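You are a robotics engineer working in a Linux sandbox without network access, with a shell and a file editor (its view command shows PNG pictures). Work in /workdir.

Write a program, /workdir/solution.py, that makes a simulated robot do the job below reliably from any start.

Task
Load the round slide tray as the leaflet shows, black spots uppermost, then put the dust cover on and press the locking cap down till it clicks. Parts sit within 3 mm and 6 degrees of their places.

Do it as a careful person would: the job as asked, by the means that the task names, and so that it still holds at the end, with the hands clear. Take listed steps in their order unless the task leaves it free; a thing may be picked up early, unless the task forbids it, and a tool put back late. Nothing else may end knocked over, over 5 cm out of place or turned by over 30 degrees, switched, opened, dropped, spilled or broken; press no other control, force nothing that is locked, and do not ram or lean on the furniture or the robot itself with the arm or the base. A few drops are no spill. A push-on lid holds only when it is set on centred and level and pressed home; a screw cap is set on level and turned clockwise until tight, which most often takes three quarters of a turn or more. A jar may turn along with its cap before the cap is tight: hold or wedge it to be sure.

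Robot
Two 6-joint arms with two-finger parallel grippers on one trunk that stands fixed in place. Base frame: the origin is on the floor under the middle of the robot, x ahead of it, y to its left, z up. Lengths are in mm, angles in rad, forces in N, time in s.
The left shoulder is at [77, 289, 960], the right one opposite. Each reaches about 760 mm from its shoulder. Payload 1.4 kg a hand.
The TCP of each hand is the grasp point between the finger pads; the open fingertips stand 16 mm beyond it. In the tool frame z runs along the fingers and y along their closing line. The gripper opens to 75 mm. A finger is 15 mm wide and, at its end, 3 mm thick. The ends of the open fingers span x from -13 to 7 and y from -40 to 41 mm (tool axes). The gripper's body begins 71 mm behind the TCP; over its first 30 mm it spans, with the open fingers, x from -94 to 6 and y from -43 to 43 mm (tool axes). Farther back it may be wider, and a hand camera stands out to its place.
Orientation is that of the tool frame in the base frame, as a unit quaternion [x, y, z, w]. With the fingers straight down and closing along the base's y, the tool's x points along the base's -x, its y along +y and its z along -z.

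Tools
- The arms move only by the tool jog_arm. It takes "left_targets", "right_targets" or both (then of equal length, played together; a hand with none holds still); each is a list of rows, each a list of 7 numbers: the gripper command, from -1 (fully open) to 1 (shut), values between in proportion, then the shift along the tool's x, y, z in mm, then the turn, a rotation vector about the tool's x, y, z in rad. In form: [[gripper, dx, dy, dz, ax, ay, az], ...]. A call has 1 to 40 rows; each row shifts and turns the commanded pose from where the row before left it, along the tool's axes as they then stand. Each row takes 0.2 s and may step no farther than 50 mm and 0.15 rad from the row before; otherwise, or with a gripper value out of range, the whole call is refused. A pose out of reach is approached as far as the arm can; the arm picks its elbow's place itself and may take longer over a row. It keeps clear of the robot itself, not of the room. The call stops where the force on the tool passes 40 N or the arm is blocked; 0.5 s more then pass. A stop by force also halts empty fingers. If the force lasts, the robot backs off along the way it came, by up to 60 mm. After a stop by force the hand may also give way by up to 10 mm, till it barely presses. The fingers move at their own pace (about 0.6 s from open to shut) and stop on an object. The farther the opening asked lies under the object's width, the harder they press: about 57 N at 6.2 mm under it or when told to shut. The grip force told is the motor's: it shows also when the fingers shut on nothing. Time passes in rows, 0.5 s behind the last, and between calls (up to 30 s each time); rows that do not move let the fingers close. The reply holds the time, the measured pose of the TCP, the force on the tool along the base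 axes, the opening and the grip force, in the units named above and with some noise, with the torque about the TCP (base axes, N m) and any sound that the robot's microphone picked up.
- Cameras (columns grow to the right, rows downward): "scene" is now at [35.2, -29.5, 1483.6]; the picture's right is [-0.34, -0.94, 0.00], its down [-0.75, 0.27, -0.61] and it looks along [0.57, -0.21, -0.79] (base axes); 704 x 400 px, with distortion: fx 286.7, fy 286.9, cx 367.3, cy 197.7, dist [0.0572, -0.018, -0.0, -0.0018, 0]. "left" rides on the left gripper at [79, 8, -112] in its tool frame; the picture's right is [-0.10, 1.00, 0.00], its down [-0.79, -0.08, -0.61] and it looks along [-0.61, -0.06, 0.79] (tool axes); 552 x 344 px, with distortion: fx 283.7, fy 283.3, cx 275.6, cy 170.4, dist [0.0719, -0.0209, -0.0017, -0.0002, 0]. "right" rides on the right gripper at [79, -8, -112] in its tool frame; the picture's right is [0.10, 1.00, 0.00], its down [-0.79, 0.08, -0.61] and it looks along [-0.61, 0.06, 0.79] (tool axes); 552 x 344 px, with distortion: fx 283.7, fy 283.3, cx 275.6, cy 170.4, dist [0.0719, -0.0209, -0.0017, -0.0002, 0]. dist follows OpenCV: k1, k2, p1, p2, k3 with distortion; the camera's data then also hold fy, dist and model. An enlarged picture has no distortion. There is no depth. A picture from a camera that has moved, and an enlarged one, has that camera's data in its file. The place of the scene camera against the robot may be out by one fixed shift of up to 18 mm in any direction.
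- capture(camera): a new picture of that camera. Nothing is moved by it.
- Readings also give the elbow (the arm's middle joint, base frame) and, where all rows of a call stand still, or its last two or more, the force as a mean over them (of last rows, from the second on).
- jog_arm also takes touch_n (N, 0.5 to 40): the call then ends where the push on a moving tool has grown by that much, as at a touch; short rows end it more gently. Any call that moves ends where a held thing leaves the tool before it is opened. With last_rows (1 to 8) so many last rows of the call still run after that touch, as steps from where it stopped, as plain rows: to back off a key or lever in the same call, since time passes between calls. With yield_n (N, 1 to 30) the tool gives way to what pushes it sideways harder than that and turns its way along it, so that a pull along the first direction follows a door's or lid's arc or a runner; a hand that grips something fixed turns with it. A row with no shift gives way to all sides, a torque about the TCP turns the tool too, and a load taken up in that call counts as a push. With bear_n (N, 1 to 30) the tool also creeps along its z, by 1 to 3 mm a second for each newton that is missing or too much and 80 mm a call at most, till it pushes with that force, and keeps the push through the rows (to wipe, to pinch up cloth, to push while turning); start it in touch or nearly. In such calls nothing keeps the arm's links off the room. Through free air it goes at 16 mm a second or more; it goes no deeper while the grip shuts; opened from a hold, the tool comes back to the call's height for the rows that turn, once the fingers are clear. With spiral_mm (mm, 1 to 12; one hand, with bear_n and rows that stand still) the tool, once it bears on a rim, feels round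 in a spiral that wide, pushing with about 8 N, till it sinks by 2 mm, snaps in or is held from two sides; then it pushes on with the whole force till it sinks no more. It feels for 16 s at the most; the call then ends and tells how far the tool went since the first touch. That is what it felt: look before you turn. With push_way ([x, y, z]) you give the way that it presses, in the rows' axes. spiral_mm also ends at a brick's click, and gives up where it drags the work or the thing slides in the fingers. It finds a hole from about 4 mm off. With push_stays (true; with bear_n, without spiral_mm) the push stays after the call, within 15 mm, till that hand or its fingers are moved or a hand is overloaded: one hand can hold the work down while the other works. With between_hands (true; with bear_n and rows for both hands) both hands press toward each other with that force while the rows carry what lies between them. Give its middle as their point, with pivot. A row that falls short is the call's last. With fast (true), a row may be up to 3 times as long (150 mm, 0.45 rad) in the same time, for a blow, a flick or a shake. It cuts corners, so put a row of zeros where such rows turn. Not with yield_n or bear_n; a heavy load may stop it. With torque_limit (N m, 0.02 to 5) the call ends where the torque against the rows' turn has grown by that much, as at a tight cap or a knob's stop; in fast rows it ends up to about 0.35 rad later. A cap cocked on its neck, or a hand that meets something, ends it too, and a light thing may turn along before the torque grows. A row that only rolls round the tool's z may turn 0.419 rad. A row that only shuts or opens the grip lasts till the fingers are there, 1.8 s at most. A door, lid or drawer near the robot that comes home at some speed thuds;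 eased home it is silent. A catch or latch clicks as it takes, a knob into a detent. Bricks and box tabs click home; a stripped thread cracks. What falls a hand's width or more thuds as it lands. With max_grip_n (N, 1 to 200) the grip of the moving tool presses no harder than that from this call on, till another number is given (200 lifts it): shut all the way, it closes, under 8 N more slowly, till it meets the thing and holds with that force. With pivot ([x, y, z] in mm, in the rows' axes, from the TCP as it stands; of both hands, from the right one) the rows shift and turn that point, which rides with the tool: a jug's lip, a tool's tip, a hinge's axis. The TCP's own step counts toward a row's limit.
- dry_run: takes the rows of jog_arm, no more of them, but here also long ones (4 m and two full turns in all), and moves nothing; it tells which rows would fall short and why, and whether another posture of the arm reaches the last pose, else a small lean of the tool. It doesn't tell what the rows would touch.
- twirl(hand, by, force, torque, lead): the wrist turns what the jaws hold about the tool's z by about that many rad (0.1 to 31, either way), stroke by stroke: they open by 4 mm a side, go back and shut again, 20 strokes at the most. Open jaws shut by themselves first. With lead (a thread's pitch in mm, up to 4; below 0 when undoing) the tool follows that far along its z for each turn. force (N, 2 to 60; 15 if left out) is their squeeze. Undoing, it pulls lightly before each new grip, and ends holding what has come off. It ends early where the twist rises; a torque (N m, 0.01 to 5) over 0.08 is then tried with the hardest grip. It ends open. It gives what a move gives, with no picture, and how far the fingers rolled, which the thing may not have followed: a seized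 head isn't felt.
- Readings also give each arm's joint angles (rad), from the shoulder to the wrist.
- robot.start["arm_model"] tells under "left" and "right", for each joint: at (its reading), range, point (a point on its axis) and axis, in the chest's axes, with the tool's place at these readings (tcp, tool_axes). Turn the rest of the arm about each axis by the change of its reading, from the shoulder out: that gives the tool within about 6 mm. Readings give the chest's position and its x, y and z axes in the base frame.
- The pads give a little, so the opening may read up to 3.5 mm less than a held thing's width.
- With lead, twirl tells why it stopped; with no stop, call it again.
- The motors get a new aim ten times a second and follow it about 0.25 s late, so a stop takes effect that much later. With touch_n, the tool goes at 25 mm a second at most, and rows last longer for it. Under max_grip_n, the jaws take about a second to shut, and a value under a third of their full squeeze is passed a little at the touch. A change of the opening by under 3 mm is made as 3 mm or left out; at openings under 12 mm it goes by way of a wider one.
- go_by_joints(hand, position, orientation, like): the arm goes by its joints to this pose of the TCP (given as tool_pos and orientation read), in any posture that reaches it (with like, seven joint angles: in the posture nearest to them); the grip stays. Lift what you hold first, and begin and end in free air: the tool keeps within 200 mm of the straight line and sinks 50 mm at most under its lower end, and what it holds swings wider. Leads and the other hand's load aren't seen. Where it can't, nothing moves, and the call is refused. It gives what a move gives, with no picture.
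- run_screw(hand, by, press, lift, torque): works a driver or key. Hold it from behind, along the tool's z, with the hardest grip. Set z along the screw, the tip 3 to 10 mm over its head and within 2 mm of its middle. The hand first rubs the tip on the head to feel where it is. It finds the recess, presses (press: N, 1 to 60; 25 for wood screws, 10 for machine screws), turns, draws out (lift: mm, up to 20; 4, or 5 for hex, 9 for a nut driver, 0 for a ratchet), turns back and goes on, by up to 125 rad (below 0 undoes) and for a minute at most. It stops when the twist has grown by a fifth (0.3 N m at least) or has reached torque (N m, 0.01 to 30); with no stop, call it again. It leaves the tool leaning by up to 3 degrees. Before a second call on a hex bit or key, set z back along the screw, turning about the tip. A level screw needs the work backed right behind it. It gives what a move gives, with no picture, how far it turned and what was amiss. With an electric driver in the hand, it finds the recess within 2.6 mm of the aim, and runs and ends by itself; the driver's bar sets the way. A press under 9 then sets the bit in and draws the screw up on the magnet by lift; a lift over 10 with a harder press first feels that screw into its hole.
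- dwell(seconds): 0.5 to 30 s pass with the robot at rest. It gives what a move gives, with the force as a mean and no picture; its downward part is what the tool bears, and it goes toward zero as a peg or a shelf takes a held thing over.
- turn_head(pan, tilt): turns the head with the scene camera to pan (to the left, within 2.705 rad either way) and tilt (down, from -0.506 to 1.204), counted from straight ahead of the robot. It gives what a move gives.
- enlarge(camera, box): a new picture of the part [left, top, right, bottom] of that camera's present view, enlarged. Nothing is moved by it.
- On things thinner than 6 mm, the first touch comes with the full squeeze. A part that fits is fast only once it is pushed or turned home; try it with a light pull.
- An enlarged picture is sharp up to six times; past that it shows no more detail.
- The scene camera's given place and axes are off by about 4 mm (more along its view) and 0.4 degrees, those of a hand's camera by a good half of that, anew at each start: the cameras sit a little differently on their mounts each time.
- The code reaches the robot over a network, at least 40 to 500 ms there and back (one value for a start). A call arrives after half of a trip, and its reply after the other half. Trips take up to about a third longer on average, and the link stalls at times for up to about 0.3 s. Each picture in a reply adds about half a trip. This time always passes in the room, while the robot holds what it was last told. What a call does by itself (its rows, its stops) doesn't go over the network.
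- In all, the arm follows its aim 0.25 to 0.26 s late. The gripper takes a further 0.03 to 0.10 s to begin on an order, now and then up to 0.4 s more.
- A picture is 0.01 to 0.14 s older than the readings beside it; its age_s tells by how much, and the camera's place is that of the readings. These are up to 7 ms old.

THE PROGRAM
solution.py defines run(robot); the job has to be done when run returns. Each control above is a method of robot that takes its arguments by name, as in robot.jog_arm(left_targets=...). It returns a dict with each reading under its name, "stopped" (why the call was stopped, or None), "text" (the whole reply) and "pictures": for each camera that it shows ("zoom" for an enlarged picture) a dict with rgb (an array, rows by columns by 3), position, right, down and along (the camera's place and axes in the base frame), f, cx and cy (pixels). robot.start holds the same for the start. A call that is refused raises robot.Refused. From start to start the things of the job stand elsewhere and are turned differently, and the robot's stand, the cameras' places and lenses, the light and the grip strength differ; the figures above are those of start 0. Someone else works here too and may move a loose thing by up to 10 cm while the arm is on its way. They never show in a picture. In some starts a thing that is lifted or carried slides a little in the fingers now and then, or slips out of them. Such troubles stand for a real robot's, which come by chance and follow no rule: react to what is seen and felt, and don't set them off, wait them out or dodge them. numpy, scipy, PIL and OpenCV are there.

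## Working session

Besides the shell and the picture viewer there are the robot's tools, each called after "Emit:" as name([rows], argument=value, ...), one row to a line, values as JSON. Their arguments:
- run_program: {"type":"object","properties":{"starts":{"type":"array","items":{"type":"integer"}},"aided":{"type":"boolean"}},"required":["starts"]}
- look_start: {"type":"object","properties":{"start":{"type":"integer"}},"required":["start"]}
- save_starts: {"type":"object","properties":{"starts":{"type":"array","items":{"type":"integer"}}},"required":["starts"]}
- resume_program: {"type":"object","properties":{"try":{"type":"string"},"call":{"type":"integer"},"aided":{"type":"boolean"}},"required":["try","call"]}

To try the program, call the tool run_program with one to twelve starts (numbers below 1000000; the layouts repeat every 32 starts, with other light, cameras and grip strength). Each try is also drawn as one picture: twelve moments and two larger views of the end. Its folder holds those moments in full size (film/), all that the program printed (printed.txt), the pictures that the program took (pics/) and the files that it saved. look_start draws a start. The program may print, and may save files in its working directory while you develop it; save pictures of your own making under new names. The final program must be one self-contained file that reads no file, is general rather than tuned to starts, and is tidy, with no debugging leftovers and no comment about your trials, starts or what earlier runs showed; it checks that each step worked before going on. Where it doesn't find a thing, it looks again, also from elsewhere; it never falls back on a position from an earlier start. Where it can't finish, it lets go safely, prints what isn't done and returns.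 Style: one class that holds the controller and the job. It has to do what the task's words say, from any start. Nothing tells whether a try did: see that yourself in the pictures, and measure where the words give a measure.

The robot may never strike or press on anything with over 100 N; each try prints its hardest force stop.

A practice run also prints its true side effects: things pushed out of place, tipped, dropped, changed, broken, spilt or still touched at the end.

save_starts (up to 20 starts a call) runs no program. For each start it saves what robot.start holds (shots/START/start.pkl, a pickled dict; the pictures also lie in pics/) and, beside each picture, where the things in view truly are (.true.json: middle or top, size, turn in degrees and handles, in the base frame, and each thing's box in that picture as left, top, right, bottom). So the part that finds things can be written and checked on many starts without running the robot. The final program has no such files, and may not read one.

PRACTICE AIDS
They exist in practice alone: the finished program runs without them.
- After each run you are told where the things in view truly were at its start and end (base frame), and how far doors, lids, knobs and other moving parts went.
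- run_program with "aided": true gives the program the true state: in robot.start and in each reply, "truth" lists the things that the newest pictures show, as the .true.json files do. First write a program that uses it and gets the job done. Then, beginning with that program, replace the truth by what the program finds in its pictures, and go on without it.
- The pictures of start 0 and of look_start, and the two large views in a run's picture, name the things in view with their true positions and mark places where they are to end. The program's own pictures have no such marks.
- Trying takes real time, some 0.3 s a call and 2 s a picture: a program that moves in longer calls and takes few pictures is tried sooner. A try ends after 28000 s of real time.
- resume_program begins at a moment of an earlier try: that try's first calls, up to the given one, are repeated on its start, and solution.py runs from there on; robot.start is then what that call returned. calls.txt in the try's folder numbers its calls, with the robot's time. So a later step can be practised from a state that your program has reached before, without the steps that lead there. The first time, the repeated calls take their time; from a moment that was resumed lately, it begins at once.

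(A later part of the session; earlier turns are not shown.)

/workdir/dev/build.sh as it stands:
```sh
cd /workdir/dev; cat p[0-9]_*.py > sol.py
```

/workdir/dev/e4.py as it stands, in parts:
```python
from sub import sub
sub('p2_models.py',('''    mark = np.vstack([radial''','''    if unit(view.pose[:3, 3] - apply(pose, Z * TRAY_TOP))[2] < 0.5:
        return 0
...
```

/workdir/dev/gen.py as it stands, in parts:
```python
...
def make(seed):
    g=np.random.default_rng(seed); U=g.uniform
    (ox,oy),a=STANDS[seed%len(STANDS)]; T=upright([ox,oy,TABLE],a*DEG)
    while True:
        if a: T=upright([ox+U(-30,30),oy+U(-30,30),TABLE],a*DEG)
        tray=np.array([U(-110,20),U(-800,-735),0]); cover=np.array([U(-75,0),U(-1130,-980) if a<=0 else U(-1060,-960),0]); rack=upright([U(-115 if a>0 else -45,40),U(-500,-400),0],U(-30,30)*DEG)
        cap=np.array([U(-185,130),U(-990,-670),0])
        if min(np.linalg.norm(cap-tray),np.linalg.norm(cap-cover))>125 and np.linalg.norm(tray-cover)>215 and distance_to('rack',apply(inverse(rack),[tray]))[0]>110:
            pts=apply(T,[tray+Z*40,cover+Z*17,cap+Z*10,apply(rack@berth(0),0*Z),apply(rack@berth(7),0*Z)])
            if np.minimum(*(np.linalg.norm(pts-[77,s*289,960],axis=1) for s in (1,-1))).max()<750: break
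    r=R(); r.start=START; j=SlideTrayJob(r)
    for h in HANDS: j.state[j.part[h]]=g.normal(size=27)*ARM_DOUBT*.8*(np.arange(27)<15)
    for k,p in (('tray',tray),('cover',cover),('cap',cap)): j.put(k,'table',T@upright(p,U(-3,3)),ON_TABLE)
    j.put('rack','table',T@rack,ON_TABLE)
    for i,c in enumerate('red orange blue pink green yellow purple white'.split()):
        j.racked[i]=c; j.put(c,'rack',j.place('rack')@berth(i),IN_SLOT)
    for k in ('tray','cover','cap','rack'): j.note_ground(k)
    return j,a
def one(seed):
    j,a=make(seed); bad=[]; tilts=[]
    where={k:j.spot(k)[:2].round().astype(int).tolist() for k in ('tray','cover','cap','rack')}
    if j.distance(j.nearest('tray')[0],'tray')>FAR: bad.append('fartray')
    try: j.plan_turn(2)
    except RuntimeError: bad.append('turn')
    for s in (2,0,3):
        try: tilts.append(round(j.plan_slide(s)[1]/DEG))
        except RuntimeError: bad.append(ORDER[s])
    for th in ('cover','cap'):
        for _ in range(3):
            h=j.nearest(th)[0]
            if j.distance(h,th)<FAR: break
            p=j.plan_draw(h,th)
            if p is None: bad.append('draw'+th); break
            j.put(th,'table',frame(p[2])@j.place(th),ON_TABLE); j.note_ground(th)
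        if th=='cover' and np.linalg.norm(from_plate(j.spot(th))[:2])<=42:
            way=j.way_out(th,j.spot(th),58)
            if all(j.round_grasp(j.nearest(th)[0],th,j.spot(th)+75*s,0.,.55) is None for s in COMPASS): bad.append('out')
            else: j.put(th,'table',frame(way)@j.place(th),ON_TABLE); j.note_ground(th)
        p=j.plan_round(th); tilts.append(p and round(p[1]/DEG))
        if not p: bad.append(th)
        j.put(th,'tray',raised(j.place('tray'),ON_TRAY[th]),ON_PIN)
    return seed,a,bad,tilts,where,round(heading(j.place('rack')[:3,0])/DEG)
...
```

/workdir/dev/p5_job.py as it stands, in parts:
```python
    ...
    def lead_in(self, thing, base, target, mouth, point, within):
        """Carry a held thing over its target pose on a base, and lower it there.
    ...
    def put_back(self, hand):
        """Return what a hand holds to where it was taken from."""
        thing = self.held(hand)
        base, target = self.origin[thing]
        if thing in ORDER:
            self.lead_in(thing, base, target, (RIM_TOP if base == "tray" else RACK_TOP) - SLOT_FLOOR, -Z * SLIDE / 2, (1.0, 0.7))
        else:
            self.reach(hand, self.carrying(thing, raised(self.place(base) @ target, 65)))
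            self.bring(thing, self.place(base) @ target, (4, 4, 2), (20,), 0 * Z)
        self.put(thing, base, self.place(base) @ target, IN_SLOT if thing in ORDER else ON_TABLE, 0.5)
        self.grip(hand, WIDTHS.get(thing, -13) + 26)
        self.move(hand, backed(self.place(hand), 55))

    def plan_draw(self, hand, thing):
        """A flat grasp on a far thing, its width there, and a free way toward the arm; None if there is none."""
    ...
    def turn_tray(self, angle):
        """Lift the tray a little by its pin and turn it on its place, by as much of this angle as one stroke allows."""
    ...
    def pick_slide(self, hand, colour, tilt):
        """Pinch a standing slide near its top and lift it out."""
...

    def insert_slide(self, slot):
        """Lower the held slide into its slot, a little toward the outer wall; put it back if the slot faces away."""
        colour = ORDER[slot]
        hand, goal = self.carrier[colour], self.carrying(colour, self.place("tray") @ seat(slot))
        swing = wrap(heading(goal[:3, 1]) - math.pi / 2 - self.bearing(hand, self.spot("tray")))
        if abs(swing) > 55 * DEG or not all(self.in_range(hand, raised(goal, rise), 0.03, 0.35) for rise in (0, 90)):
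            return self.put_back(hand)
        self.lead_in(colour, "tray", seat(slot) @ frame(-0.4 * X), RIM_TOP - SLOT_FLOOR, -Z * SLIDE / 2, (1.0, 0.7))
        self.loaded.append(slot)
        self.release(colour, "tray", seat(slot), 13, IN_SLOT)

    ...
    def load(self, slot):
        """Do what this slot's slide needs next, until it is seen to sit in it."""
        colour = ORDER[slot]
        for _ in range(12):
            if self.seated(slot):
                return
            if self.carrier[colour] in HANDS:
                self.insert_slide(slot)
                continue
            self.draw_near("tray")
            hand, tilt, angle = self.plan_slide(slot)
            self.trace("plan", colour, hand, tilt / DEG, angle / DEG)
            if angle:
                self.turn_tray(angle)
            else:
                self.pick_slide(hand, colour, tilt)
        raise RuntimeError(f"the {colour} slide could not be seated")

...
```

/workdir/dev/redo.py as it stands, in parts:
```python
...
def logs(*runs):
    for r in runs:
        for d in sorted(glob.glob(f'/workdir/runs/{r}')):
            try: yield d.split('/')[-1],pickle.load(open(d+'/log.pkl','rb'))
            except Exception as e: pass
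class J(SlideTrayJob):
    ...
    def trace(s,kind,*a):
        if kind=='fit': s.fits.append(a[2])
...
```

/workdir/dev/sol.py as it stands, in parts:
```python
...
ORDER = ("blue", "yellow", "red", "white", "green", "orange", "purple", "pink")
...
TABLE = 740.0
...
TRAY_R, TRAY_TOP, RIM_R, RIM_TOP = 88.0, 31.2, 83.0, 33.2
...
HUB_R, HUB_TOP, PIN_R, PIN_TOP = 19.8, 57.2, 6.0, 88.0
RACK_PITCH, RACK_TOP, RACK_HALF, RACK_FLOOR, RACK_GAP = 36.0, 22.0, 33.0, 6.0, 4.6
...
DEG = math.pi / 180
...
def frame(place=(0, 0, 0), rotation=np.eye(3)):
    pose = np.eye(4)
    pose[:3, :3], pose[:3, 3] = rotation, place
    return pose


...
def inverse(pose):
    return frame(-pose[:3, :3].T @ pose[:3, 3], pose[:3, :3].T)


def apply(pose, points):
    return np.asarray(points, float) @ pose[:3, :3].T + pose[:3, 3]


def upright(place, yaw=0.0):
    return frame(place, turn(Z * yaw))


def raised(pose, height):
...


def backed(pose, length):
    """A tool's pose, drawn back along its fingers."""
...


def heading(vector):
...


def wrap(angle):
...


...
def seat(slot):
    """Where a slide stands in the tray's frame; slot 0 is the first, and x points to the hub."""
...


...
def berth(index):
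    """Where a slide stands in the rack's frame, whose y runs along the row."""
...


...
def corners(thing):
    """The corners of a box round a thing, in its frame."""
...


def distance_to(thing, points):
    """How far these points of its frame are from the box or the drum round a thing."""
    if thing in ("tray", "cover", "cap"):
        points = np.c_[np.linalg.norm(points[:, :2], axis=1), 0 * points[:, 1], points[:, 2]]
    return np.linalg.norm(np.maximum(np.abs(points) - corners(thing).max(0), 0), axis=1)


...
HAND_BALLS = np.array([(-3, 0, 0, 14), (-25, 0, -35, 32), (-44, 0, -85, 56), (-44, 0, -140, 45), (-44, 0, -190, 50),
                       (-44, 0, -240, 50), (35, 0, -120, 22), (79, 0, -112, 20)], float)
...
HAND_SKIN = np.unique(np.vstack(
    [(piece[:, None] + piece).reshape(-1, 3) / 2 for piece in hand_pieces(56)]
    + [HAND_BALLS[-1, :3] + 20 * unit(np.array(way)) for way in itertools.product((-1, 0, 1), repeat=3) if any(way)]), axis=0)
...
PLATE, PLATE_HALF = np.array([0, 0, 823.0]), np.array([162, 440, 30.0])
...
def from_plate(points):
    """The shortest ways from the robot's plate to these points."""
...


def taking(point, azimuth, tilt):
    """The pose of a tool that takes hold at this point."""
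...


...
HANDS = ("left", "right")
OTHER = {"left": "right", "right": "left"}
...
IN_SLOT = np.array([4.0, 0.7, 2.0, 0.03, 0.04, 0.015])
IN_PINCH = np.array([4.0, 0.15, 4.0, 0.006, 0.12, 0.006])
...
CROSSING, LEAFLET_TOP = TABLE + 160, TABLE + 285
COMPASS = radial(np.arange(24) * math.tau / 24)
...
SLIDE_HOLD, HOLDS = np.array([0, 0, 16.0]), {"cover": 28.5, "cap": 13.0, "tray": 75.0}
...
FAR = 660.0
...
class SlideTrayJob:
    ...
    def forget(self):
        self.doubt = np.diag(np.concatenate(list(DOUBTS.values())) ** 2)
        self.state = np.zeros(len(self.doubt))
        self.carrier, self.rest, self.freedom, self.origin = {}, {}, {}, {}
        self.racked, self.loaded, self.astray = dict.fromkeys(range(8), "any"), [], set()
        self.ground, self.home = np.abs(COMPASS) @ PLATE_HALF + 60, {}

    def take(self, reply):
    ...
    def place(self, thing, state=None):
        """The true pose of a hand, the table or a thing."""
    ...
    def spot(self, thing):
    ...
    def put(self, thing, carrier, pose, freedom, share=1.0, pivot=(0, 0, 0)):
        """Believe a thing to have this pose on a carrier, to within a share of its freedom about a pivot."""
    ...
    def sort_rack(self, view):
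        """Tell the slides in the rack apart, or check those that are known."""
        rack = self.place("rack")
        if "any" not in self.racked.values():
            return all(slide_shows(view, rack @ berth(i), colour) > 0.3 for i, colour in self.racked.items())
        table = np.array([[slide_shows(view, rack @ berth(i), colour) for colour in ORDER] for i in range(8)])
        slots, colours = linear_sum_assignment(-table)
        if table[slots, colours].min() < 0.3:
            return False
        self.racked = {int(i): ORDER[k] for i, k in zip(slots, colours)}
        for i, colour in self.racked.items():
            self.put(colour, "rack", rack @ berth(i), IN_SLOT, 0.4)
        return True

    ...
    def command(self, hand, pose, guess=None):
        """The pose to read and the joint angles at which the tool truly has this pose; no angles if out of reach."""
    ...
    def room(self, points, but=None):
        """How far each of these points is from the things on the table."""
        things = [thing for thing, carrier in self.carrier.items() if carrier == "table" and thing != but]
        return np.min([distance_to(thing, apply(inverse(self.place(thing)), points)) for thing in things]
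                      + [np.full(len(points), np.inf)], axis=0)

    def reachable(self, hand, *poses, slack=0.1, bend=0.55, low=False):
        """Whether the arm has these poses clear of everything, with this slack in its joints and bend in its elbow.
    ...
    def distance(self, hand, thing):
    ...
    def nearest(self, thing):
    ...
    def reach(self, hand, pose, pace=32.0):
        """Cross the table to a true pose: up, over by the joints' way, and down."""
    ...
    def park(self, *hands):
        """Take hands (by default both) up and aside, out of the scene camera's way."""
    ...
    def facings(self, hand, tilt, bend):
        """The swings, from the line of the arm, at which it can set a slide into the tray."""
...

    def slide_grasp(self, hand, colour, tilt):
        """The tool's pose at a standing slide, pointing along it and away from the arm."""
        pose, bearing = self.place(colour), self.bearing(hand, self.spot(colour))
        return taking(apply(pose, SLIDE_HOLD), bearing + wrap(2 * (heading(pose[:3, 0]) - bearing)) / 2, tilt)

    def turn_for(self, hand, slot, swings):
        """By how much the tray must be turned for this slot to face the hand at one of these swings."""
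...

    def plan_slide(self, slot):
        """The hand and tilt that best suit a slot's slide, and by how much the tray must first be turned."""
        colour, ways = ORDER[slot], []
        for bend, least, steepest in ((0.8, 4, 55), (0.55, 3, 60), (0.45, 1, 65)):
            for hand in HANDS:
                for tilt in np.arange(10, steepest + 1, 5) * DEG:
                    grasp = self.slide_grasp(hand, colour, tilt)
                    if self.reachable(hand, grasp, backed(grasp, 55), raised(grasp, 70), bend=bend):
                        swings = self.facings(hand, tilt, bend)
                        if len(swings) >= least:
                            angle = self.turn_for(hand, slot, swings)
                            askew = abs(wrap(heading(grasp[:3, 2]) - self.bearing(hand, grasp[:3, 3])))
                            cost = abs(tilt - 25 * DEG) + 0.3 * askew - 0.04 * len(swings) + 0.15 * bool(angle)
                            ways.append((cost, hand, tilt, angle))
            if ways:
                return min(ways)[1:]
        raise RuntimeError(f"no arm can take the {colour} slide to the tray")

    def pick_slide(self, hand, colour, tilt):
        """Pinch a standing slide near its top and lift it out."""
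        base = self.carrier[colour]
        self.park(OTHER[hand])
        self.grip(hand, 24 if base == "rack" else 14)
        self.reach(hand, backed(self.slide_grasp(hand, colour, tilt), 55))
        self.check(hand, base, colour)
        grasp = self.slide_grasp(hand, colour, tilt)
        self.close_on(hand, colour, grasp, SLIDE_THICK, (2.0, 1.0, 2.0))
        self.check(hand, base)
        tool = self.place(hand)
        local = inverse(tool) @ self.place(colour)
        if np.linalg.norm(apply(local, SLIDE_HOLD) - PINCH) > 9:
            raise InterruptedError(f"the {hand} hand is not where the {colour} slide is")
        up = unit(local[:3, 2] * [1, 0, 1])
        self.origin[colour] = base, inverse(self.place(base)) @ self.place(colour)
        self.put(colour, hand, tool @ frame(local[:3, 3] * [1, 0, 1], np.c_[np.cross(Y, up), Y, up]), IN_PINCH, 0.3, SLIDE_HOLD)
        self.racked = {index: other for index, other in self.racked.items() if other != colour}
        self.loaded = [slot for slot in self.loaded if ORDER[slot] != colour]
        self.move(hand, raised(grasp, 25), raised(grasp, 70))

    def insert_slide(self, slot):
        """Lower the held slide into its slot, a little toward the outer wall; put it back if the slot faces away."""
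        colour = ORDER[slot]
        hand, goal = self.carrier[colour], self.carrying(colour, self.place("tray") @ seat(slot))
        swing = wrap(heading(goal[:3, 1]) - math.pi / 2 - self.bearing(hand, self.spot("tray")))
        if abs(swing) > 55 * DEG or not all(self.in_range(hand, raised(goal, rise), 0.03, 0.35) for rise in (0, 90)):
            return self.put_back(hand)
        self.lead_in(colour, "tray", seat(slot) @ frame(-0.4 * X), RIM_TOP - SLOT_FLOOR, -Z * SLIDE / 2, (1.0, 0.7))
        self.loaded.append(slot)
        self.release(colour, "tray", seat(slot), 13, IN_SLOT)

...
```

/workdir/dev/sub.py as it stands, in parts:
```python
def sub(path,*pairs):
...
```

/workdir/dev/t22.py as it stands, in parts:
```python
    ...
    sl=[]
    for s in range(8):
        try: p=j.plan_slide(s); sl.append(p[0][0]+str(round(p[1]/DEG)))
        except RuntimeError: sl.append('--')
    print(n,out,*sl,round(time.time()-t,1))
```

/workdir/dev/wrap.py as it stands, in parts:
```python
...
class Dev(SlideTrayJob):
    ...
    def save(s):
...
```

```bash
cd /workdir/dev && cat > t41.py <<'E'
from gen import *
np.set_printoptions(precision=1,suppress=True,linewidth=200)
def why(j,hand,pose,bend=.45,slack=.1,low=False):
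    balls,radii=apply(pose,HAND_BALLS[:,:3]),HAND_BALLS[:,3]; h=balls[:,2]-TABLE
    tl=np.maximum((j.ground-balls@COMPASS.T).min(1)+.25*h,balls[:,2]-LEAFLET_TOP)-radii
    bad=[]
    if tl.min()<0: bad.append(f'leaf{tl.argmin()}:{tl.min():.0f}')
    for n,v in (('table',h+15*low),('room',j.room(balls)),('plate',np.linalg.norm(from_plate(balls),axis=1))):
        v=(v-radii)[2:]
        if v.min()<6: bad.append(f'{n}{v.argmin()+2}:{v.min():.0f}')
    arm=j.arms[hand]; read,q=j.command(hand,pose)
    if q is None: bad.append('IK')
    else:
        if q[2]<bend: bad.append(f'bend{q[2]:.2f}')
        m=np.minimum(q-arm.limits[:,0],arm.limits[:,1]-q)
        if m.min()<slack: bad.append(f'lim{m.argmin()}:{m.min():.2f}')
        to_foot = np.linalg.norm((apply(read, HAND_BALLS[:, :3]) - arm.points[0])[:, :2], axis=1) - 50 - HAND_BALLS[:, 3]
        to_plate = np.linalg.norm(from_plate(apply(read, HAND_SKIN)), axis=1)
        if to_foot.min()<21: bad.append(f'foot{to_foot.argmin()}:{to_foot.min():.0f}')
        if to_plate.min()<21: bad.append(f'skin:{to_plate.min():.0f}')
    return ','.join(bad) or 'ok'
if __name__=='__main__':
  for seed in eval(sys.argv[1]):
    j,a=make(seed); c=sys.argv[2]
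    print('seed',seed,j.spot(c),[round(j.distance(h,c)) for h in HANDS],'tray',j.spot('tray'),[round(j.distance(h,'tray')) for h in HANDS])
    for hand in HANDS:
        if j.distance(hand,c)>800: continue
        for tilt in range(-20,80,10):
            g=j.slide_grasp(hand,c,tilt*DEG); print(' ',hand,tilt,why(j,hand,g),'|',why(j,hand,backed(g,55)),'|',why(j,hand,raised(g,70)),'|',np.array(j.facings(hand,tilt*DEG,.45))/DEG)
E
python3 t41.py "[8,35,10,27,39]" white; python3 -c "
from gen import *
j,a=make(0); print(j.arms['left'].limits, j.arms['left'].points)"
```

```text
seed 8 [280.1 231.2 771. ] [230, 575] tray [633.  -86.9 740. ] [691, 611]
  left -20 ok | ok | ok | []
  left -10 ok | ok | ok | []
  left 0 ok | ok | ok | []
  left 10 ok | ok | ok | []
  left 20 skin:21 | ok | ok | []
  left 30 skin:6 | ok | ok | []
  left 40 skin:0 | plate7:2,skin:0 | ok | [-10.   0.  10.]
  left 50 skin:0 | plate7:-17,lim5:0.02,skin:0 | skin:10 | [-30.  10.  20.  30.]
  left 60 lim5:0.04,skin:4 | plate7:-20,lim5:-0.27,skin:0 | lim5:0.04,skin:0 | [-30.  10.  20.  30.  40.]
  left 70 table7:-5,plate4:-5,lim5:-0.29,skin:3 | plate6:-19,lim5:-0.56,skin:0 | lim5:-0.29,skin:0 | []
  right -20 IK | IK | IK | []
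  right -10 IK | IK | IK | []
  right 0 IK | IK | IK | []
  right 10 IK | IK | IK | []
  right 20 IK | ok | IK | []
  right 30 skin:17 | ok | ok | [-30. -20. -10.   0.  10.  20.  30.]
  right 40 skin:11 | plate7:2,skin:4 | ok | [-40. -30. -20. -10.   0.  10.  20.  30.  40.]
  right 50 skin:8 | plate7:-17,skin:0 | skin:17 | [-40. -30. -20. -10.   0.  10.  20.  30.  40.]
  right 60 skin:8 | plate7:-20,skin:0 | skin:7 | [-40. -30. -20. -10.   0.  10.  20.  30.  40.]
  right 70 table7:-5,plate4:-5,skin:10 | plate6:-19,skin:0 | skin:9 | []
seed 35 [303.7 285.8 771. ] [244, 634] tray [ 574.5 -111.8  740. ] [659, 548]
  left -20 ok | leaf5:-1 | ok | []
  left -10 ok | ok | ok | []
  left 0 ok | ok | ok | []
  left 10 ok | ok | ok | []
  left 20 skin:9 | ok | ok | []
  left 30 plate7:0,skin:0 | ok | ok | []
  left 40 plate7:-9,skin:0 | plate7:-0,foot5:9,skin:0 | ok | [-30. -20. -10.   0.  10.  20.  30.]
  left 50 plate7:-14,lim2:-0.03,foot5:9,skin:0 | plate7:-20,lim2:0.01,foot5:-3,skin:0 | plate7:3,foot5:9,skin:1 | [-40. -30. -20.   0.  10.  20.  30.  40.]
  left 60 plate7:-6,lim2:-0.14,foot5:-1,skin:0 | plate6:-22,lim2:-0.09,foot4:-4,skin:0 | plate7:-15,lim2:0.01,foot5:-0,skin:0 | [-40. -30. -20.  10.  20.  30.  40.]
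  left 70 table7:-5,plate3:-9,lim3:-0.70,foot5:-3,skin:13 | plate6:-22,lim2:-0.11,foot4:-5,skin:0 | plate7:-11,lim2:-0.14,foot5:-1,skin:0 | []
  right -20 IK | leaf5:-1,IK | IK | []
  right -10 IK | IK | IK | []
  right 0 IK | IK | IK | []
  right 10 IK | IK | IK | [0.]
  right 20 IK | IK | IK | [-40. -30. -20. -10.   0.  10.  20.  30.  40.]
  right 30 plate7:0,IK | IK | IK | [-40. -30. -20. -10.   0.  10.  20.  30.  40.]
  right 40 plate7:-9,IK | plate7:-0,IK | IK | [-40. -30. -20. -10.   0.  10.  20.  30.  40.]
  right 50 plate7:-14,skin:0 | plate7:-20,skin:0 | plate7:3,IK | [-40. -30. -20. -10.   0.  10.  20.  30.  40.]
  right 60 plate7:-6,skin:0 | plate6:-22,skin:0 | plate7:-15,skin:0 | [-40. -30. -20. -10.   0.  10.  20.  30.  40.]
  right 70 table7:-5,plate3:-9 | plate6:-22,skin:0 | plate7:-11,skin:0 | []
seed 10 [781.9 117.  771. ] [745, 834] tray [ 385.6 -187.6  740. ] [586, 344]
  left -20 leaf5:-7,IK | leaf5:-12,IK | IK | []
  left -10 IK | IK | IK | []
  left 0 IK | IK | IK | []
  left 10 IK | IK | IK | []
  left 20 IK | IK | IK | [-30. -20. -10.   0.  10.  20.  30.]
  left 30 IK | IK | IK | [-40. -30. -20. -10.   0.  10.  20.  30.  40.]
  left 40 IK | IK | IK | [-40. -30. -20. -10.   0.  10.  20.  30.]
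  left 50 IK | IK | IK | [-40. -30. -20. -10.   0.  10.  20.  30.]
  left 60 IK | ok | IK | [-40. -30. -20. -10.   0.  10.  20.  30.]
  left 70 table7:-5 | ok | ok | []
seed 27 [750.3 140.4 771. ] [708, 819] tray [ 397.4 -103.3  740. ] [526, 391]
  left -20 IK | IK | IK | []
  left -10 IK | IK | IK | []
  left 0 IK | IK | IK | []
  left 10 IK | IK | IK | [-40. -30. -20. -10.   0.  10.  20.  30.  40.]
  left 20 IK | IK | IK | [-40. -30. -20. -10.   0.  10.  20.  30.  40.]
  left 30 IK | IK | IK | [-40. -30. -20. -10.   0.  10.  20.  30.  40.]
  left 40 IK | IK | IK | [-40. -30. -20. -10.   0.  10.  20.  30.  40.]
  left 50 IK | IK | IK | [-40. -30. -20. -10.   0.  10.  20.  30.  40.]
  left 60 IK | IK | IK | [-40. -30. -20. -10.   0.  10.  20.  30.  40.]
  left 70 table7:-5,IK | ok | IK | []
seed 39 [753.9  75.2 771. ] [729, 789] tray [ 488.2 -240.5  740. ] [689, 432]
  left -20 leaf5:-9,IK | leaf5:-14,IK | IK | []
  left -10 IK | IK | IK | []
  left 0 IK | IK | IK | []
  left 10 IK | IK | IK | []
  left 20 IK | IK | IK | []
  left 30 IK | IK | IK | []
  left 40 IK | IK | IK | [-10.   0.  10.]
  left 50 IK | IK | IK | [-30. -20. -10.   0.  10.  20.  30.]
  left 60 IK | ok | IK | [-40. -30. -20. -10.   0.  10.  20.  30.  40.]
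  left 70 table7:-5 | ok | ok | []
  right -20 leaf5:-9,IK | leaf5:-14,IK | IK | []
  right -10 IK | IK | IK | [-40. -30. -20. -10.   0.  10.  20.  30.  40.]
  right 0 IK | IK | IK | [-40. -30. -20. -10.   0.  10.  20.  30.  40.]
  right 10 IK | IK | IK | [-40. -30. -20. -10.   0.  10.  20.  30.  40.]
  right 20 IK | IK | IK | [-40. -30. -20. -10.   0.  10.  20.  30.  40.]
  right 30 IK | IK | IK | [-40. -30. -20. -10.   0.  10.  20.  30.  40.]
  right 40 IK | IK | IK | [-40. -30. -20. -10.   0.  10.  20.  30.  40.]
  right 50 IK | IK | IK | [-40. -30. -20. -10.   0.  10.  20.  30.  40.]
  right 60 IK | IK | IK | [-40. -30. -20. -10.   0.  10.]
  right 70 table7:-5,IK | IK | IK | []
[[-2.58309  3.01942]
 [-1.53589  2.05949]
 [ 0.03491  3.05433]
 [-1.53589  1.53589]
 [ 0.03491  3.10669]
 [-2.05949  2.05949]] [[  60.21999519  300.075976    919.3       ]
 [  75.52515397  312.96985497  960.2       ]
 [  88.52955293  323.96465409 1223.6       ]
 [ 281.19457751  486.48760109 1233.7       ]
 [ 311.80489506  512.27535903 1160.        ]
 [ 281.59489748  487.28744103 1124.4       ]]
```

```bash
cd /workdir/dev && cat wrap.py full.py redo.py final.py sm.sh; grep -n "racked\|loaded" p4_ctrl.py p5_job.py | wc -l
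```

```text
import sys,pickle,time,copy,traceback; sys.path.insert(0,'/workdir/dev')
from sol import *
np.set_printoptions(precision=1,suppress=True,linewidth=190)
NAMES={'tray':'round slide tray','cover':'dust cover','cap':'locking cap','rack':'slide sorter',**{c:c+' slide' for c in ORDER}}
class Spy:
    def __init__(s,robot): s.r=robot; s.start=robot.start; s.Refused=robot.Refused; s.n=0; s.truth={}
    def __getattr__(s,name):
        f=getattr(s.r,name)
        def g(**k):
            out=f(**k); s.n+=1
            for t in out.get('truth') or []: s.truth[t['name']]=t
            for line in out['text'].split('\n'):
                if not line.startswith(('clock','left_','right_','chest','head pan','left joints','right joints')) and name not in('capture','enlarge') and line.strip(): print('   TEXT',s.n,line[:400])
            return out
        return g
class Dev(SlideTrayJob):
    verbose=True
    def __init__(s,robot,snap=None):
        s.log=[]
        if snap: s.robot=Spy(robot); s.now=robot.start; s.restore(snap)
        else: super().__init__(Spy(robot))
    def picture(s,camera,box=None):
        v=super().picture(camera,box); v.n=len(s.log); w=copy.copy(v); w.smooth=None; w.layers={}; s.log.append(dict(view=w,tag=' '+camera[0],now={k:x for k,x in s.now.items() if k not in('text','pictures')},marks=[],
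            places={t:s.place(t) for t in HANDS+tuple(s.carrier)},pose0=v.pose.copy(),loaded=list(s.loaded),racked=dict(s.racked),truth=copy.deepcopy(s.robot.truth),snap=s.snap())); return v
    def snap(s): return copy.deepcopy({k:v for k,v in s.__dict__.items() if k not in('log','robot','now','lens','jog')})
    def tag(s,t,**k): s.log[-1]['tag']+=t; s.log[-1].update(k)
    def trace(s,kind,*a):
        if kind=='fit':
            view,thing,fit,model=a; i=view.n; e=s.log[i]; e['view'].pose=view.pose
            e['tag']+=' '+thing; e['marks'].append(project(view,apply(fit.pose,model(apply(inverse(fit.pose),view.pose[:3,3]))[:,:3])))
            d=step_of(inverse(s.place(thing))@fit.pose)
            print(f"#{i} {view.camera} {thing} n={fit.agree} share={fit.share:.2f}",d[:3],d[3:]/DEG)
        elif kind=='settle':
            if s.verbose: print('    settle',a[0],a[1],a[2]/DEG)
        elif kind=='lag':
            if a[0]>18: print('    LAG',round(a[0]))
        elif kind=='surprise':
            if a[1]>20: print('    surprise',a[0],round(a[1]))
        elif kind=='MISHAP':
            print(f"[{s.robot.n}] t={s.now['clock']} MISHAP",*a); s.mark('mishap')
            for c in ('left','right','scene'): s.picture(c)
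        elif kind=='stopped':
            print(f'[{s.robot.n}] STOPPED',s.now['stopped'])
        else: print(f"[{s.robot.n}] t={s.now['clock']}",kind,*[np.round(x,2) if isinstance(x,(float,np.ndarray)) else x for x in a])
    def save(s):
        pickle.dump(s.log,open('log.pkl','wb'))
    def mark(s,name):
        pickle.dump(s.snap()|dict(lens=s.lens),open(f'snap_{s.robot.n}_{name}.pkl','wb')); s.trace('MARK',name)
    def restore(s,path):
        now=s.now; s.__dict__.update(pickle.load(open(path,'rb'))); s.take(now); s.robot.n=int(path.split('snap_')[1].split('_')[0])
    def load(s,slot):
        s.mark(f'slot{slot}'); return super().load(slot)
    def fit_cover(s):
        s.mark('cover'); return super().fit_cover()
    def lock_cap(s):
        s.mark('cap'); return super().lock_cap()
    def cal(s):
        for h in HANDS:
            x=s.state[s.part[h]]; print(h,'off',x[OFFSETS]/DEG,'gain%',x[GAINS]*100,'foot',x[FOOT],'mount',x[MOUNT][:3],x[MOUNT][3:]/DEG)
        print('scene',s.state[s.part['scene']][:3],'table',s.state[s.part['table']])
def dev(robot,go,snap=None):
    out=sys.stdout; sys.stdout=open('trace.txt','w',buffering=1); j=Dev(robot,snap); t0=time.process_time()
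    try:
        go(j)
    except Exception: traceback.print_exc(file=sys.stdout); print(traceback.format_exc()[-300:],file=out)
    finally:
        if j.now['clock']<1e9 and 'released cap' not in open('trace.txt').read():
            for c in ('left','right','scene'): j.picture(c)
        j.cal(); print('cpu',time.process_time()-t0,'clock',j.now['clock'],'calls',j.robot.n,'pics',len(j.log)); j.save(); sys.stdout=out
import sys; sys.path.insert(0,'/workdir/dev')
from wrap import *
def run(robot): dev(robot,lambda j: j.work())
import pickle,glob,copy,numpy as np,cv2,sol
from sol import *
def logs(*runs):
    for r in runs:
        for d in sorted(glob.glob(f'/workdir/runs/{r}')):
            try: yield d.split('/')[-1],pickle.load(open(d+'/log.pkl','rb'))
            except Exception as e: pass
class J(SlideTrayJob):
    def __init__(s,e):
        s.__dict__.update(copy.deepcopy(e['snap'])); s.now=e['now']; s.fits=[]
    def trace(s,kind,*a):
        if kind=='fit': s.fits.append(a[2])
def view_of(e):
    v=copy.copy(e['view']); v.smooth=cv2.GaussianBlur(v.rgb.astype(np.float32),(0,0),0.7); v.layers={}; v.pose=e['pose0'].copy(); v.clear=v.clear.copy(); return v
# builds the self-contained program
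import re,sys
s=open('/workdir/dev/sol.py').read()
s=s.replace('''    def trace(self, *args):
        pass

''','')
out=[l for l in s.split('\n') if 'self.trace(' not in l]
s='\n'.join(out)
compile(s,'x','exec')
open(sys.argv[1] if len(sys.argv)>1 else '/workdir/solution.py','w').write(s)
# short summary of traces
for d in /workdir/runs/$(printf %03d $1)_start${2:-*}; do echo "== $d"; awk '/STOPPED|TEXT|Error|cpu|steps|MISHAP|released c|LAG|Not done|Gave up|no watcher|drag|pressing/{print} /share=/{split($5,a,"="); if(a[2]<0.55 && $2!="scene")print} /entered/{split($0,a,"["); n=split(a[4],b," "); if(b[n]+0>7)print}' $d/trace.txt | grep -v "^\[[0-9]\]\|^\[1[01]\]\|heard: snap$" | cut -c1-${3:-170}; done
13
```

```bash
cd /workdir/dev && cp sol.py old/sol_c6.py && python3 - <<'E'
from sub import sub
sub('p2_models.py',('''    """How far these points of its frame are from the box or the drum round a thing."""
    if thing in ("tray", "cover", "cap"):
        points = np.c_[np.linalg.norm(points[:, :2], axis=1), 0 * points[:, 1], points[:, 2]]
    return np.linalg.norm(np.maximum(np.abs(points) - corners(thing).max(0), 0), axis=1)
''','''    """How far these points of its frame are from the box or the drums round a thing."""
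    sizes = [(TRAY_R, 0, RIM_TOP), (HUB_R, 0, HUB_TOP), (PIN_R, 0, PIN_TOP)] if thing == "tray" else corners(thing)[-1:]
    if thing in ("tray", "cover", "cap"):
        points = np.c_[np.linalg.norm(points[:, :2], axis=1), 0 * points[:, 1], points[:, 2]]
    return np.linalg.norm(np.maximum(np.abs(points)[:, None] - sizes, 0), axis=2).min(1)
'''))
sub('p4_ctrl.py',
('''        self.racked, self.loaded, self.astray = dict.fromkeys(range(8), "any"), [], set()
        self.ground, self.home = np.abs(COMPASS) @ PLATE_HALF + 60, {}
''','''        self.ground, self.home, self.astray = np.abs(COMPASS) @ PLATE_HALF + 60, {}, set()

    @property
    def racked(self):
        """The tint of the slide in each slot of the rack that has one."""
        if ORDER[0] not in self.carrier:
            return dict.fromkeys(range(8), "any")
        return {round(self.rest[colour][1, 3] / RACK_PITCH + 3.5): colour for colour in ORDER if self.carrier[colour] == "rack"}

    @property
    def loaded(self):
        return [slot for slot, colour in enumerate(ORDER) if self.carrier.get(colour) == "tray"]
'''),
('''        self.racked = {int(i): ORDER[k] for i, k in zip(slots, colours)}
        for i, colour in self.racked.items():
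            self.put(colour, "rack", rack @ berth(i), IN_SLOT, 0.4)
''','''        for i, k in zip(slots, colours):
            self.put(ORDER[k], "rack", rack @ berth(i), IN_SLOT, 0.4)
'''),
('''        """How far each of these points is from the things on the table."""
        things = [thing for thing, carrier in self.carrier.items() if carrier == "table" and thing != but]
''','''        """How far each of these points is from the things on the table and on the tray."""
        things = [thing for thing, carrier in self.carrier.items() if carrier in ("table", "tray") and but not in (thing, carrier)]
'''))
sub('p5_job.py',
('''        self.origin[colour] = base, inverse(self.place(base)) @ self.place(colour)
        self.put(colour, hand, tool @ frame(local[:3, 3] * [1, 0, 1], np.c_[np.cross(Y, up), Y, up]), IN_PINCH, 0.3, SLIDE_HOLD)
        self.racked = {index: other for index, other in self.racked.items() if other != colour}
        self.loaded = [slot for slot in self.loaded if ORDER[slot] != colour]
''','''        slot = self.rest[colour]
        self.put(colour, hand, tool @ frame(local[:3, 3] * [1, 0, 1], np.c_[np.cross(Y, up), Y, up]), IN_PINCH, 0.3, SLIDE_HOLD)
        self.origin[colour] = base, slot @ upright(0 * Z, math.pi * (local[1, 1] < 0))
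'''),
('''        self.loaded.append(slot)
''',''),
('''    def slide_grasp(self, hand, colour, tilt):
        """The tool's pose at a standing slide, pointing along it and away from the arm."""
        pose, bearing = self.place(colour), self.bearing(hand, self.spot(colour))
        return taking(apply(pose, SLIDE_HOLD), bearing + wrap(2 * (heading(pose[:3, 0]) - bearing)) / 2, tilt)
''','''    def slide_grasp(self, hand, slide, tilt):
        """The tool's pose at a slide that stands with this pose, pointing along it and away from the arm."""
        bearing = self.bearing(hand, slide[:3, 3])
        return taking(apply(slide, SLIDE_HOLD), bearing + wrap(2 * (heading(slide[:3, 0]) - bearing)) / 2, tilt)

    def can_pinch(self, hand, slide, tilt, bend):
        grasp = self.slide_grasp(hand, slide, tilt)
        return self.reachable(hand, grasp, backed(grasp, 55), raised(grasp, 70), bend=bend)
'''),
('''    def plan_slide(self, slot):
        """The hand and tilt that best suit a slot's slide, and by how much the tray must first be turned."""
        colour, ways = ORDER[slot], []
        for bend, least, steepest in ((0.8, 4, 55), (0.55, 3, 60), (0.45, 1, 65)):
            for hand in HANDS:
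                for tilt in np.arange(10, steepest + 1, 5) * DEG:
                    grasp = self.slide_grasp(hand, colour, tilt)
                    if self.reachable(hand, grasp, backed(grasp, 55), raised(grasp, 70), bend=bend):
                        swings = self.facings(hand, tilt, bend)
                        if len(swings) >= least:
                            angle = self.turn_for(hand, slot, swings)
                            askew = abs(wrap(heading(grasp[:3, 2]) - self.bearing(hand, grasp[:3, 3])))
                            cost = abs(tilt - 25 * DEG) + 0.3 * askew - 0.04 * len(swings) + 0.15 * bool(angle)
                            ways.append((cost, hand, tilt, angle))
            if ways:
                return min(ways)[1:]
        raise RuntimeError(f"no arm can take the {colour} slide to the tray")
''','''    def plan_slide(self, slot, slide):
        """The best hand and tilt to take a slide with this pose to a slot, and the turn that the tray needs; or None."""
        ways = []
        for bend, least, steepest in ((0.8, 4, 55), (0.55, 3, 60), (0.45, 1, 65)):
            for hand, tilt in itertools.product(HANDS, np.arange(10, steepest + 1, 5) * DEG):
                swings = self.facings(hand, tilt, bend) if self.can_pinch(hand, slide, tilt, bend) else []
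                if len(swings) >= least:
                    angle = self.turn_for(hand, slot, swings)
                    askew = abs(wrap(2 * (heading(slide[:3, 0]) - self.bearing(hand, slide[:3, 3])))) / 2
                    cost = abs(tilt - 25 * DEG) + 0.3 * askew - 0.04 * len(swings) + 0.15 * bool(angle)
                    ways.append((cost, hand, tilt, angle))
            if ways:
                return min(ways)[1:]
        return None

    def plan_relay(self, slot):
        """The hand and tilt to move a slide to a free slot of the rack from which it can be loaded, and that slot; or None."""
        for index in sorted(set(range(8)) - set(self.racked), key=lambda index: abs(index - 3.5)):
            slides = self.place(ORDER[slot]), self.place("rack") @ berth(index)
            for tilt, hand in itertools.product(np.r_[25:66:5, 20:-21:-5] * DEG, HANDS):
                if all(self.can_pinch(hand, slide, tilt, 0.45) for slide in slides):
                    if self.plan_slide(slot, slides[1]):
                        return hand, tilt, index
                    break
        return None
'''),
('''self.reach(hand, backed(self.slide_grasp(hand, colour, tilt), 55))''','''self.reach(hand, backed(self.slide_grasp(hand, self.place(colour), tilt), 55))'''),
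('''        grasp = self.slide_grasp(hand, colour, tilt)
        self.close_on''','''        grasp = self.slide_grasp(hand, self.place(colour), tilt)
        self.close_on'''),
)
E
cat sub.py
```

```text
def sub(path,*pairs):
    path='/workdir/dev/'+path; s=open(path).read()
    for a,b in pairs:
        assert s.count(a)==1,(path,s.count(a),a)
        s=s.replace(a,b)
    open(path,'w').write(s)
```

```bash
cd /workdir/dev && python3 - <<'E'
from sub import sub
sub('p5_job.py',
('''        slot = self.rest[colour]
        self.put(colour, hand, tool @ frame(local[:3, 3] * [1, 0, 1], np.c_[np.cross(Y, up), Y, up]), IN_PINCH, 0.3, SLIDE_HOLD)
        self.origin[colour] = base, slot @ upright(0 * Z, math.pi * (local[1, 1] < 0))
''','''        self.origin[colour] = base, self.rest[colour]
        self.put(colour, hand, tool @ frame(local[:3, 3] * [1, 0, 1], np.c_[np.cross(Y, up), Y, up]), IN_PINCH, 0.3, SLIDE_HOLD)
'''),
('''        if thing in ORDER:
            self.lead_in(thing, base, target, (RIM''','''        if thing in ORDER:
            target = target @ upright(0 * Z, math.pi * ((self.place(base) @ target)[:3, 1] @ self.place(thing)[:3, 1] < 0))
            self.lead_in(thing, base, target, (RIM'''),
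('''            hand, tilt, angle = self.plan_slide(slot)
            self.trace("plan", colour, hand, tilt / DEG, angle / DEG)
            if angle:
                self.turn_tray(angle)
            else:
                self.pick_slide(hand, colour, tilt)
''','''            plan = self.plan_slide(slot, self.place(colour))
            self.trace("plan", colour, plan and (plan[0], round(plan[1] / DEG), round(plan[2] / DEG)))
            if plan is None:
                self.relay(slot)
            elif plan[2]:
                self.turn_tray(plan[2])
            else:
                self.pick_slide(plan[0], colour, plan[1])
'''),
('''    def insert_slide(self, slot):''','''    def relay(self, slot):
        """Move a slide that no arm can take straight to the tray into a handier slot of the rack."""
        colour, plan = ORDER[slot], self.plan_relay(slot)
        if plan is None:
            raise RuntimeError(f"no arm can take the {colour} slide to the tray")
        self.pick_slide(plan[0], colour, plan[1])
        self.origin[colour] = "rack", berth(plan[2])
        self.put_back(plan[0])

    def insert_slide(self, slot):'''),
('''        """The hand and tilt to move a slide to a free slot of the rack from which it can be loaded, and that slot; or None."""''',
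'''        """The hand and tilt to move a slide to a free slot of the rack from which it can be loaded, and that slot."""'''),
('''        for _ in range(3):
            hand = self.nearest(thing)[0]
            if self.carrier[thing] != "table" or self.distance(hand, thing) < FAR:
                return
            self.park(OTHER[hand])
''','''        for _ in range(3):
            hands = self.nearest(thing)
            if self.carrier[thing] != "table" or self.distance(hands[0], thing) < FAR:
                return
            hand = next((hand for hand in hands if self.plan_draw(hand, thing)), hands[0])
            self.park(OTHER[hand])
'''),
)
s=open('gen.py').read()
s=s.replace("j.racked[i]=c; ","")
s=s.replace("""    for s in (2,0,3):
        try: tilts.append(round(j.plan_slide(s)[1]/DEG))
        except RuntimeError: bad.append(ORDER[s])
""","""    for s in range(8):
        c=ORDER[s]
        if s in (0,2,3,6):
            p=j.plan_slide(s,j.place(c))
            if p: tilts.append(round(p[1]/DEG))
            else:
                p=j.plan_relay(s); tilts.append(p and 'R')
                if not p: bad.append(c+str(round(j.distance(j.nearest(c)[0],c))))
        j.put(c,'tray',j.place('tray')@seat(s),IN_SLOT)
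""")
s=s.replace("""            p=j.plan_draw(h,th)
""","""            p=j.plan_draw(h,th) or j.plan_draw(OTHER[h],th)
""")
open('gen.py','w').write(s)
s=open('t22.py').read().replace("j.racked[i]=c; ","").replace("""        try: p=j.plan_slide(s); sl.append(p[0][0]+str(round(p[1]/DEG)))
        except RuntimeError: sl.append('--')""","""        p=j.plan_slide(s,j.place(ORDER[s])); sl.append(p[0][0]+str(round(p[1]/DEG)) if p else '--')""")
open('t22.py','w').write(s)
E
sh build.sh && python3 - <<'E'
import sys; sys.path.insert(0,'/workdir/dev')
from redo import *
name,L=next(logs('037_start76')); j=J(L[-1]); print(j.loaded,j.racked); p=j.plan_slide(2,j.place('red')); print(p and (p[0],p[1]/DEG,p[2]/DEG))
E
time timeout 550 python3 gen.py "[i for i in range(112) if i%14>5]"
```

```text
[0, 1] {0: 'red', 7: 'white', 4: 'green', 1: 'orange', 6: 'purple', 3: 'pink'}
('right', np.float64(50.0), np.float64(110.95261293208574))
0 0 failed 0
45 32 failed 13
-45 32 failed 16
6 45 ['drawcover', 'cover'] [35, 40, 25, 25, None, 35] {'tray': [570, -109], 'cover': [785, -208], 'cap': [668, -305], 'rack': [441, 122]} 59
7 45 ['drawcap', 'cap'] [25, 25, 30, 25, 35, None] {'tray': [583, -75], 'cover': [776, -289], 'cap': [732, -2], 'rack': [381, 105]} 36
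10 -45 ['white745'] [60, 60, None, 65, -5, 15] {'tray': [386, -188], 'cover': [211, -411], 'cap': [287, -304], 'rack': [722, 6]} -28
11 -45 ['white741'] [55, 35, None, 65, 15, 15] {'tray': [425, -175], 'cover': [221, -484], 'cap': [252, -334], 'rack': [673, -68]} -38
20 45 ['drawcap', 'cap'] [25, 25, 30, 25, 35, None] {'tray': [589, -115], 'cover': [760, -278], 'cap': [714, -130], 'rack': [386, 88]} 30
21 45 ['drawcover'] [40, 40, 40, 40, 55, 25] {'tray': [552, -146], 'cover': [741, -278], 'cap': [603, -286], 'rack': [392, 197]} 55
22 45 ['drawcap', 'cap'] [35, 45, 25, 25, 40, None] {'tray': [592, -160], 'cover': [789, -312], 'cap': [736, -163], 'rack': [456, 122]} 61
24 -45 ['white743', 'purple717'] [50, 35, None, None, 0, 15] {'tray': [394, -105], 'cover': [182, -425], 'cap': [409, -264], 'rack': [659, 34]} -64
27 -45 ['white708', 'purple684'] [40, 30, None, None, 15, 15] {'tray': [397, -103], 'cover': [296, -331], 'cap': [485, -307], 'rack': [644, 73]} -57
39 -45 ['white729'] [55, 55, None, 65, 15, 15] {'tray': [488, -240], 'cover': [266, -451], 'cap': [327, -314], 'rack': [675, -23]} -39
40 -45 ['white738', 'purple716'] [50, 40, None, None, 0, 15] {'tray': [421, -127], 'cover': [226, -416], 'cap': [250, -231], 'rack': [680, 54]} -52
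50 45 ['drawcap', 'cap'] [35, 35, 35, 30, 35, None] {'tray': [595, -122], 'cover': [764, -276], 'cap': [739, -9], 'rack': [458, 122]} 49
51 45 ['drawcap', 'cap'] [40, 45, 35, 35, 40, None] {'tray': [582, -135], 'cover': [785, -299], 'cap': [736, -37], 'rack': [391, 201]} 63
55 -45 ['white723', 'purple699'] [45, 35, None, None, -5, 15] {'tray': [388, -126], 'cover': [174, -395], 'cap': [322, -236], 'rack': [664, 78]} -55
62 45 ['drawcap', 'cap'] [25, 25, 25, 25, 45, None] {'tray': [603, -161], 'cover': [786, -275], 'cap': [749, -73], 'rack': [360, 61]} 23
64 45 ['drawcap', 'cap'] [25, 25, 50, 40, 40, None] {'tray': [564, -203], 'cover': [783, -311], 'cap': [777, -170], 'rack': [439, 87]} 16
66 -45 ['white735', 'purple715'] [50, 45, None, None, 15, 15] {'tray': [420, -132], 'cover': [291, -347], 'cap': [579, -259], 'rack': [680, 37]} -47
67 -45 ['white743'] [65, 50, None, 65, 15, 15] {'tray': [456, -164], 'cover': [273, -423], 'cap': [358, -260], 'rack': [718, -23]} -26
68 -45 ['white724'] [50, 45, None, 60, 15, 15] {'tray': [484, -143], 'cover': [310, -346], 'cap': [283, -194], 'rack': [697, 86]} -38
69 -45 ['white712', 'purple687'] [40, 30, None, None, 15, 15] {'tray': [446, -89], 'cover': [252, -261], 'cap': [564, -195], 'rack': [655, 97]} -56
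82 -45 ['white743', 'purple721'] [50, 40, None, None, 15, 15] {'tray': [398, -112], 'cover': [284, -313], 'cap': [466, -251], 'rack': [695, 91]} -51
90 45 ['drawcap', 'cap'] [30, 30, 35, 35, 45, None] {'tray': [617, -132], 'cover': [797, -292], 'cap': [770, -111], 'rack': [394, 167]} 46
94 -45 ['white725'] [45, 45, None, 65, 15, 15] {'tray': [479, -254], 'cover': [264, -447], 'cap': [461, -126], 'rack': [643, -9]} -55
96 -45 ['white744', 'purple719'] [45, 35, None, None, -5, 15] {'tray': [439, -143], 'cover': [215, -421], 'cap': [325, -213], 'rack': [658, 20]} -63
97 -45 ['white711'] [40, 35, None, 65, 0, 15] {'tray': [420, -176], 'cover': [182, -409], 'cap': [291, -75], 'rack': [660, 94]} -52
104 45 ['fartray'] [50, 50, 45, 45, 55, 50] {'tray': [679, -51], 'cover': [766, -266], 'cap': [505, -157], 'rack': [414, 162]} 62
105 45 ['drawcap', 'cap'] [25, 25, 'R', 'R', 45, None] {'tray': [585, -158], 'cover': [788, -267], 'cap': [752, -64], 'rack': [371, 141]} 17
107 45 ['drawcap', 'cap'] [25, 25, 'R', 30, 40, None] {'tray': [577, -147], 'cover': [782, -252], 'cap': [711, -97], 'rack': [365, 111]} 21
109 -45 ['white732'] [65, 55, None, 65, 15, 15] {'tray': [480, -269], 'cover': [241, -497], 'cap': [365, -450], 'rack': [715, -1]} -25
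real	2m34.862s
user	5m4.765s
sys	0m0.194s
```

```bash
cd /workdir && ls; ls shots | head -30; python3 - <<'E'
from PIL import Image
import glob
fs=['start0/pics/000_scene.png']+[glob.glob(f'runs/013_start{n}/pics/*scene.png')[0] for n in (15,12,13)]
W=Image.new('RGB',(1408,800))
for i,f in enumerate(fs): W.paste(Image.open(f).convert('RGB').resize((704,400)),((i%2)*704,(i//2)*400))
W.save('pics/a.png')
E
```

```text
dev
pics
runs
shots
solution.py
start0
0
1
10
11
12
13
14
15
2
3
4
5
6
7
8
9
```

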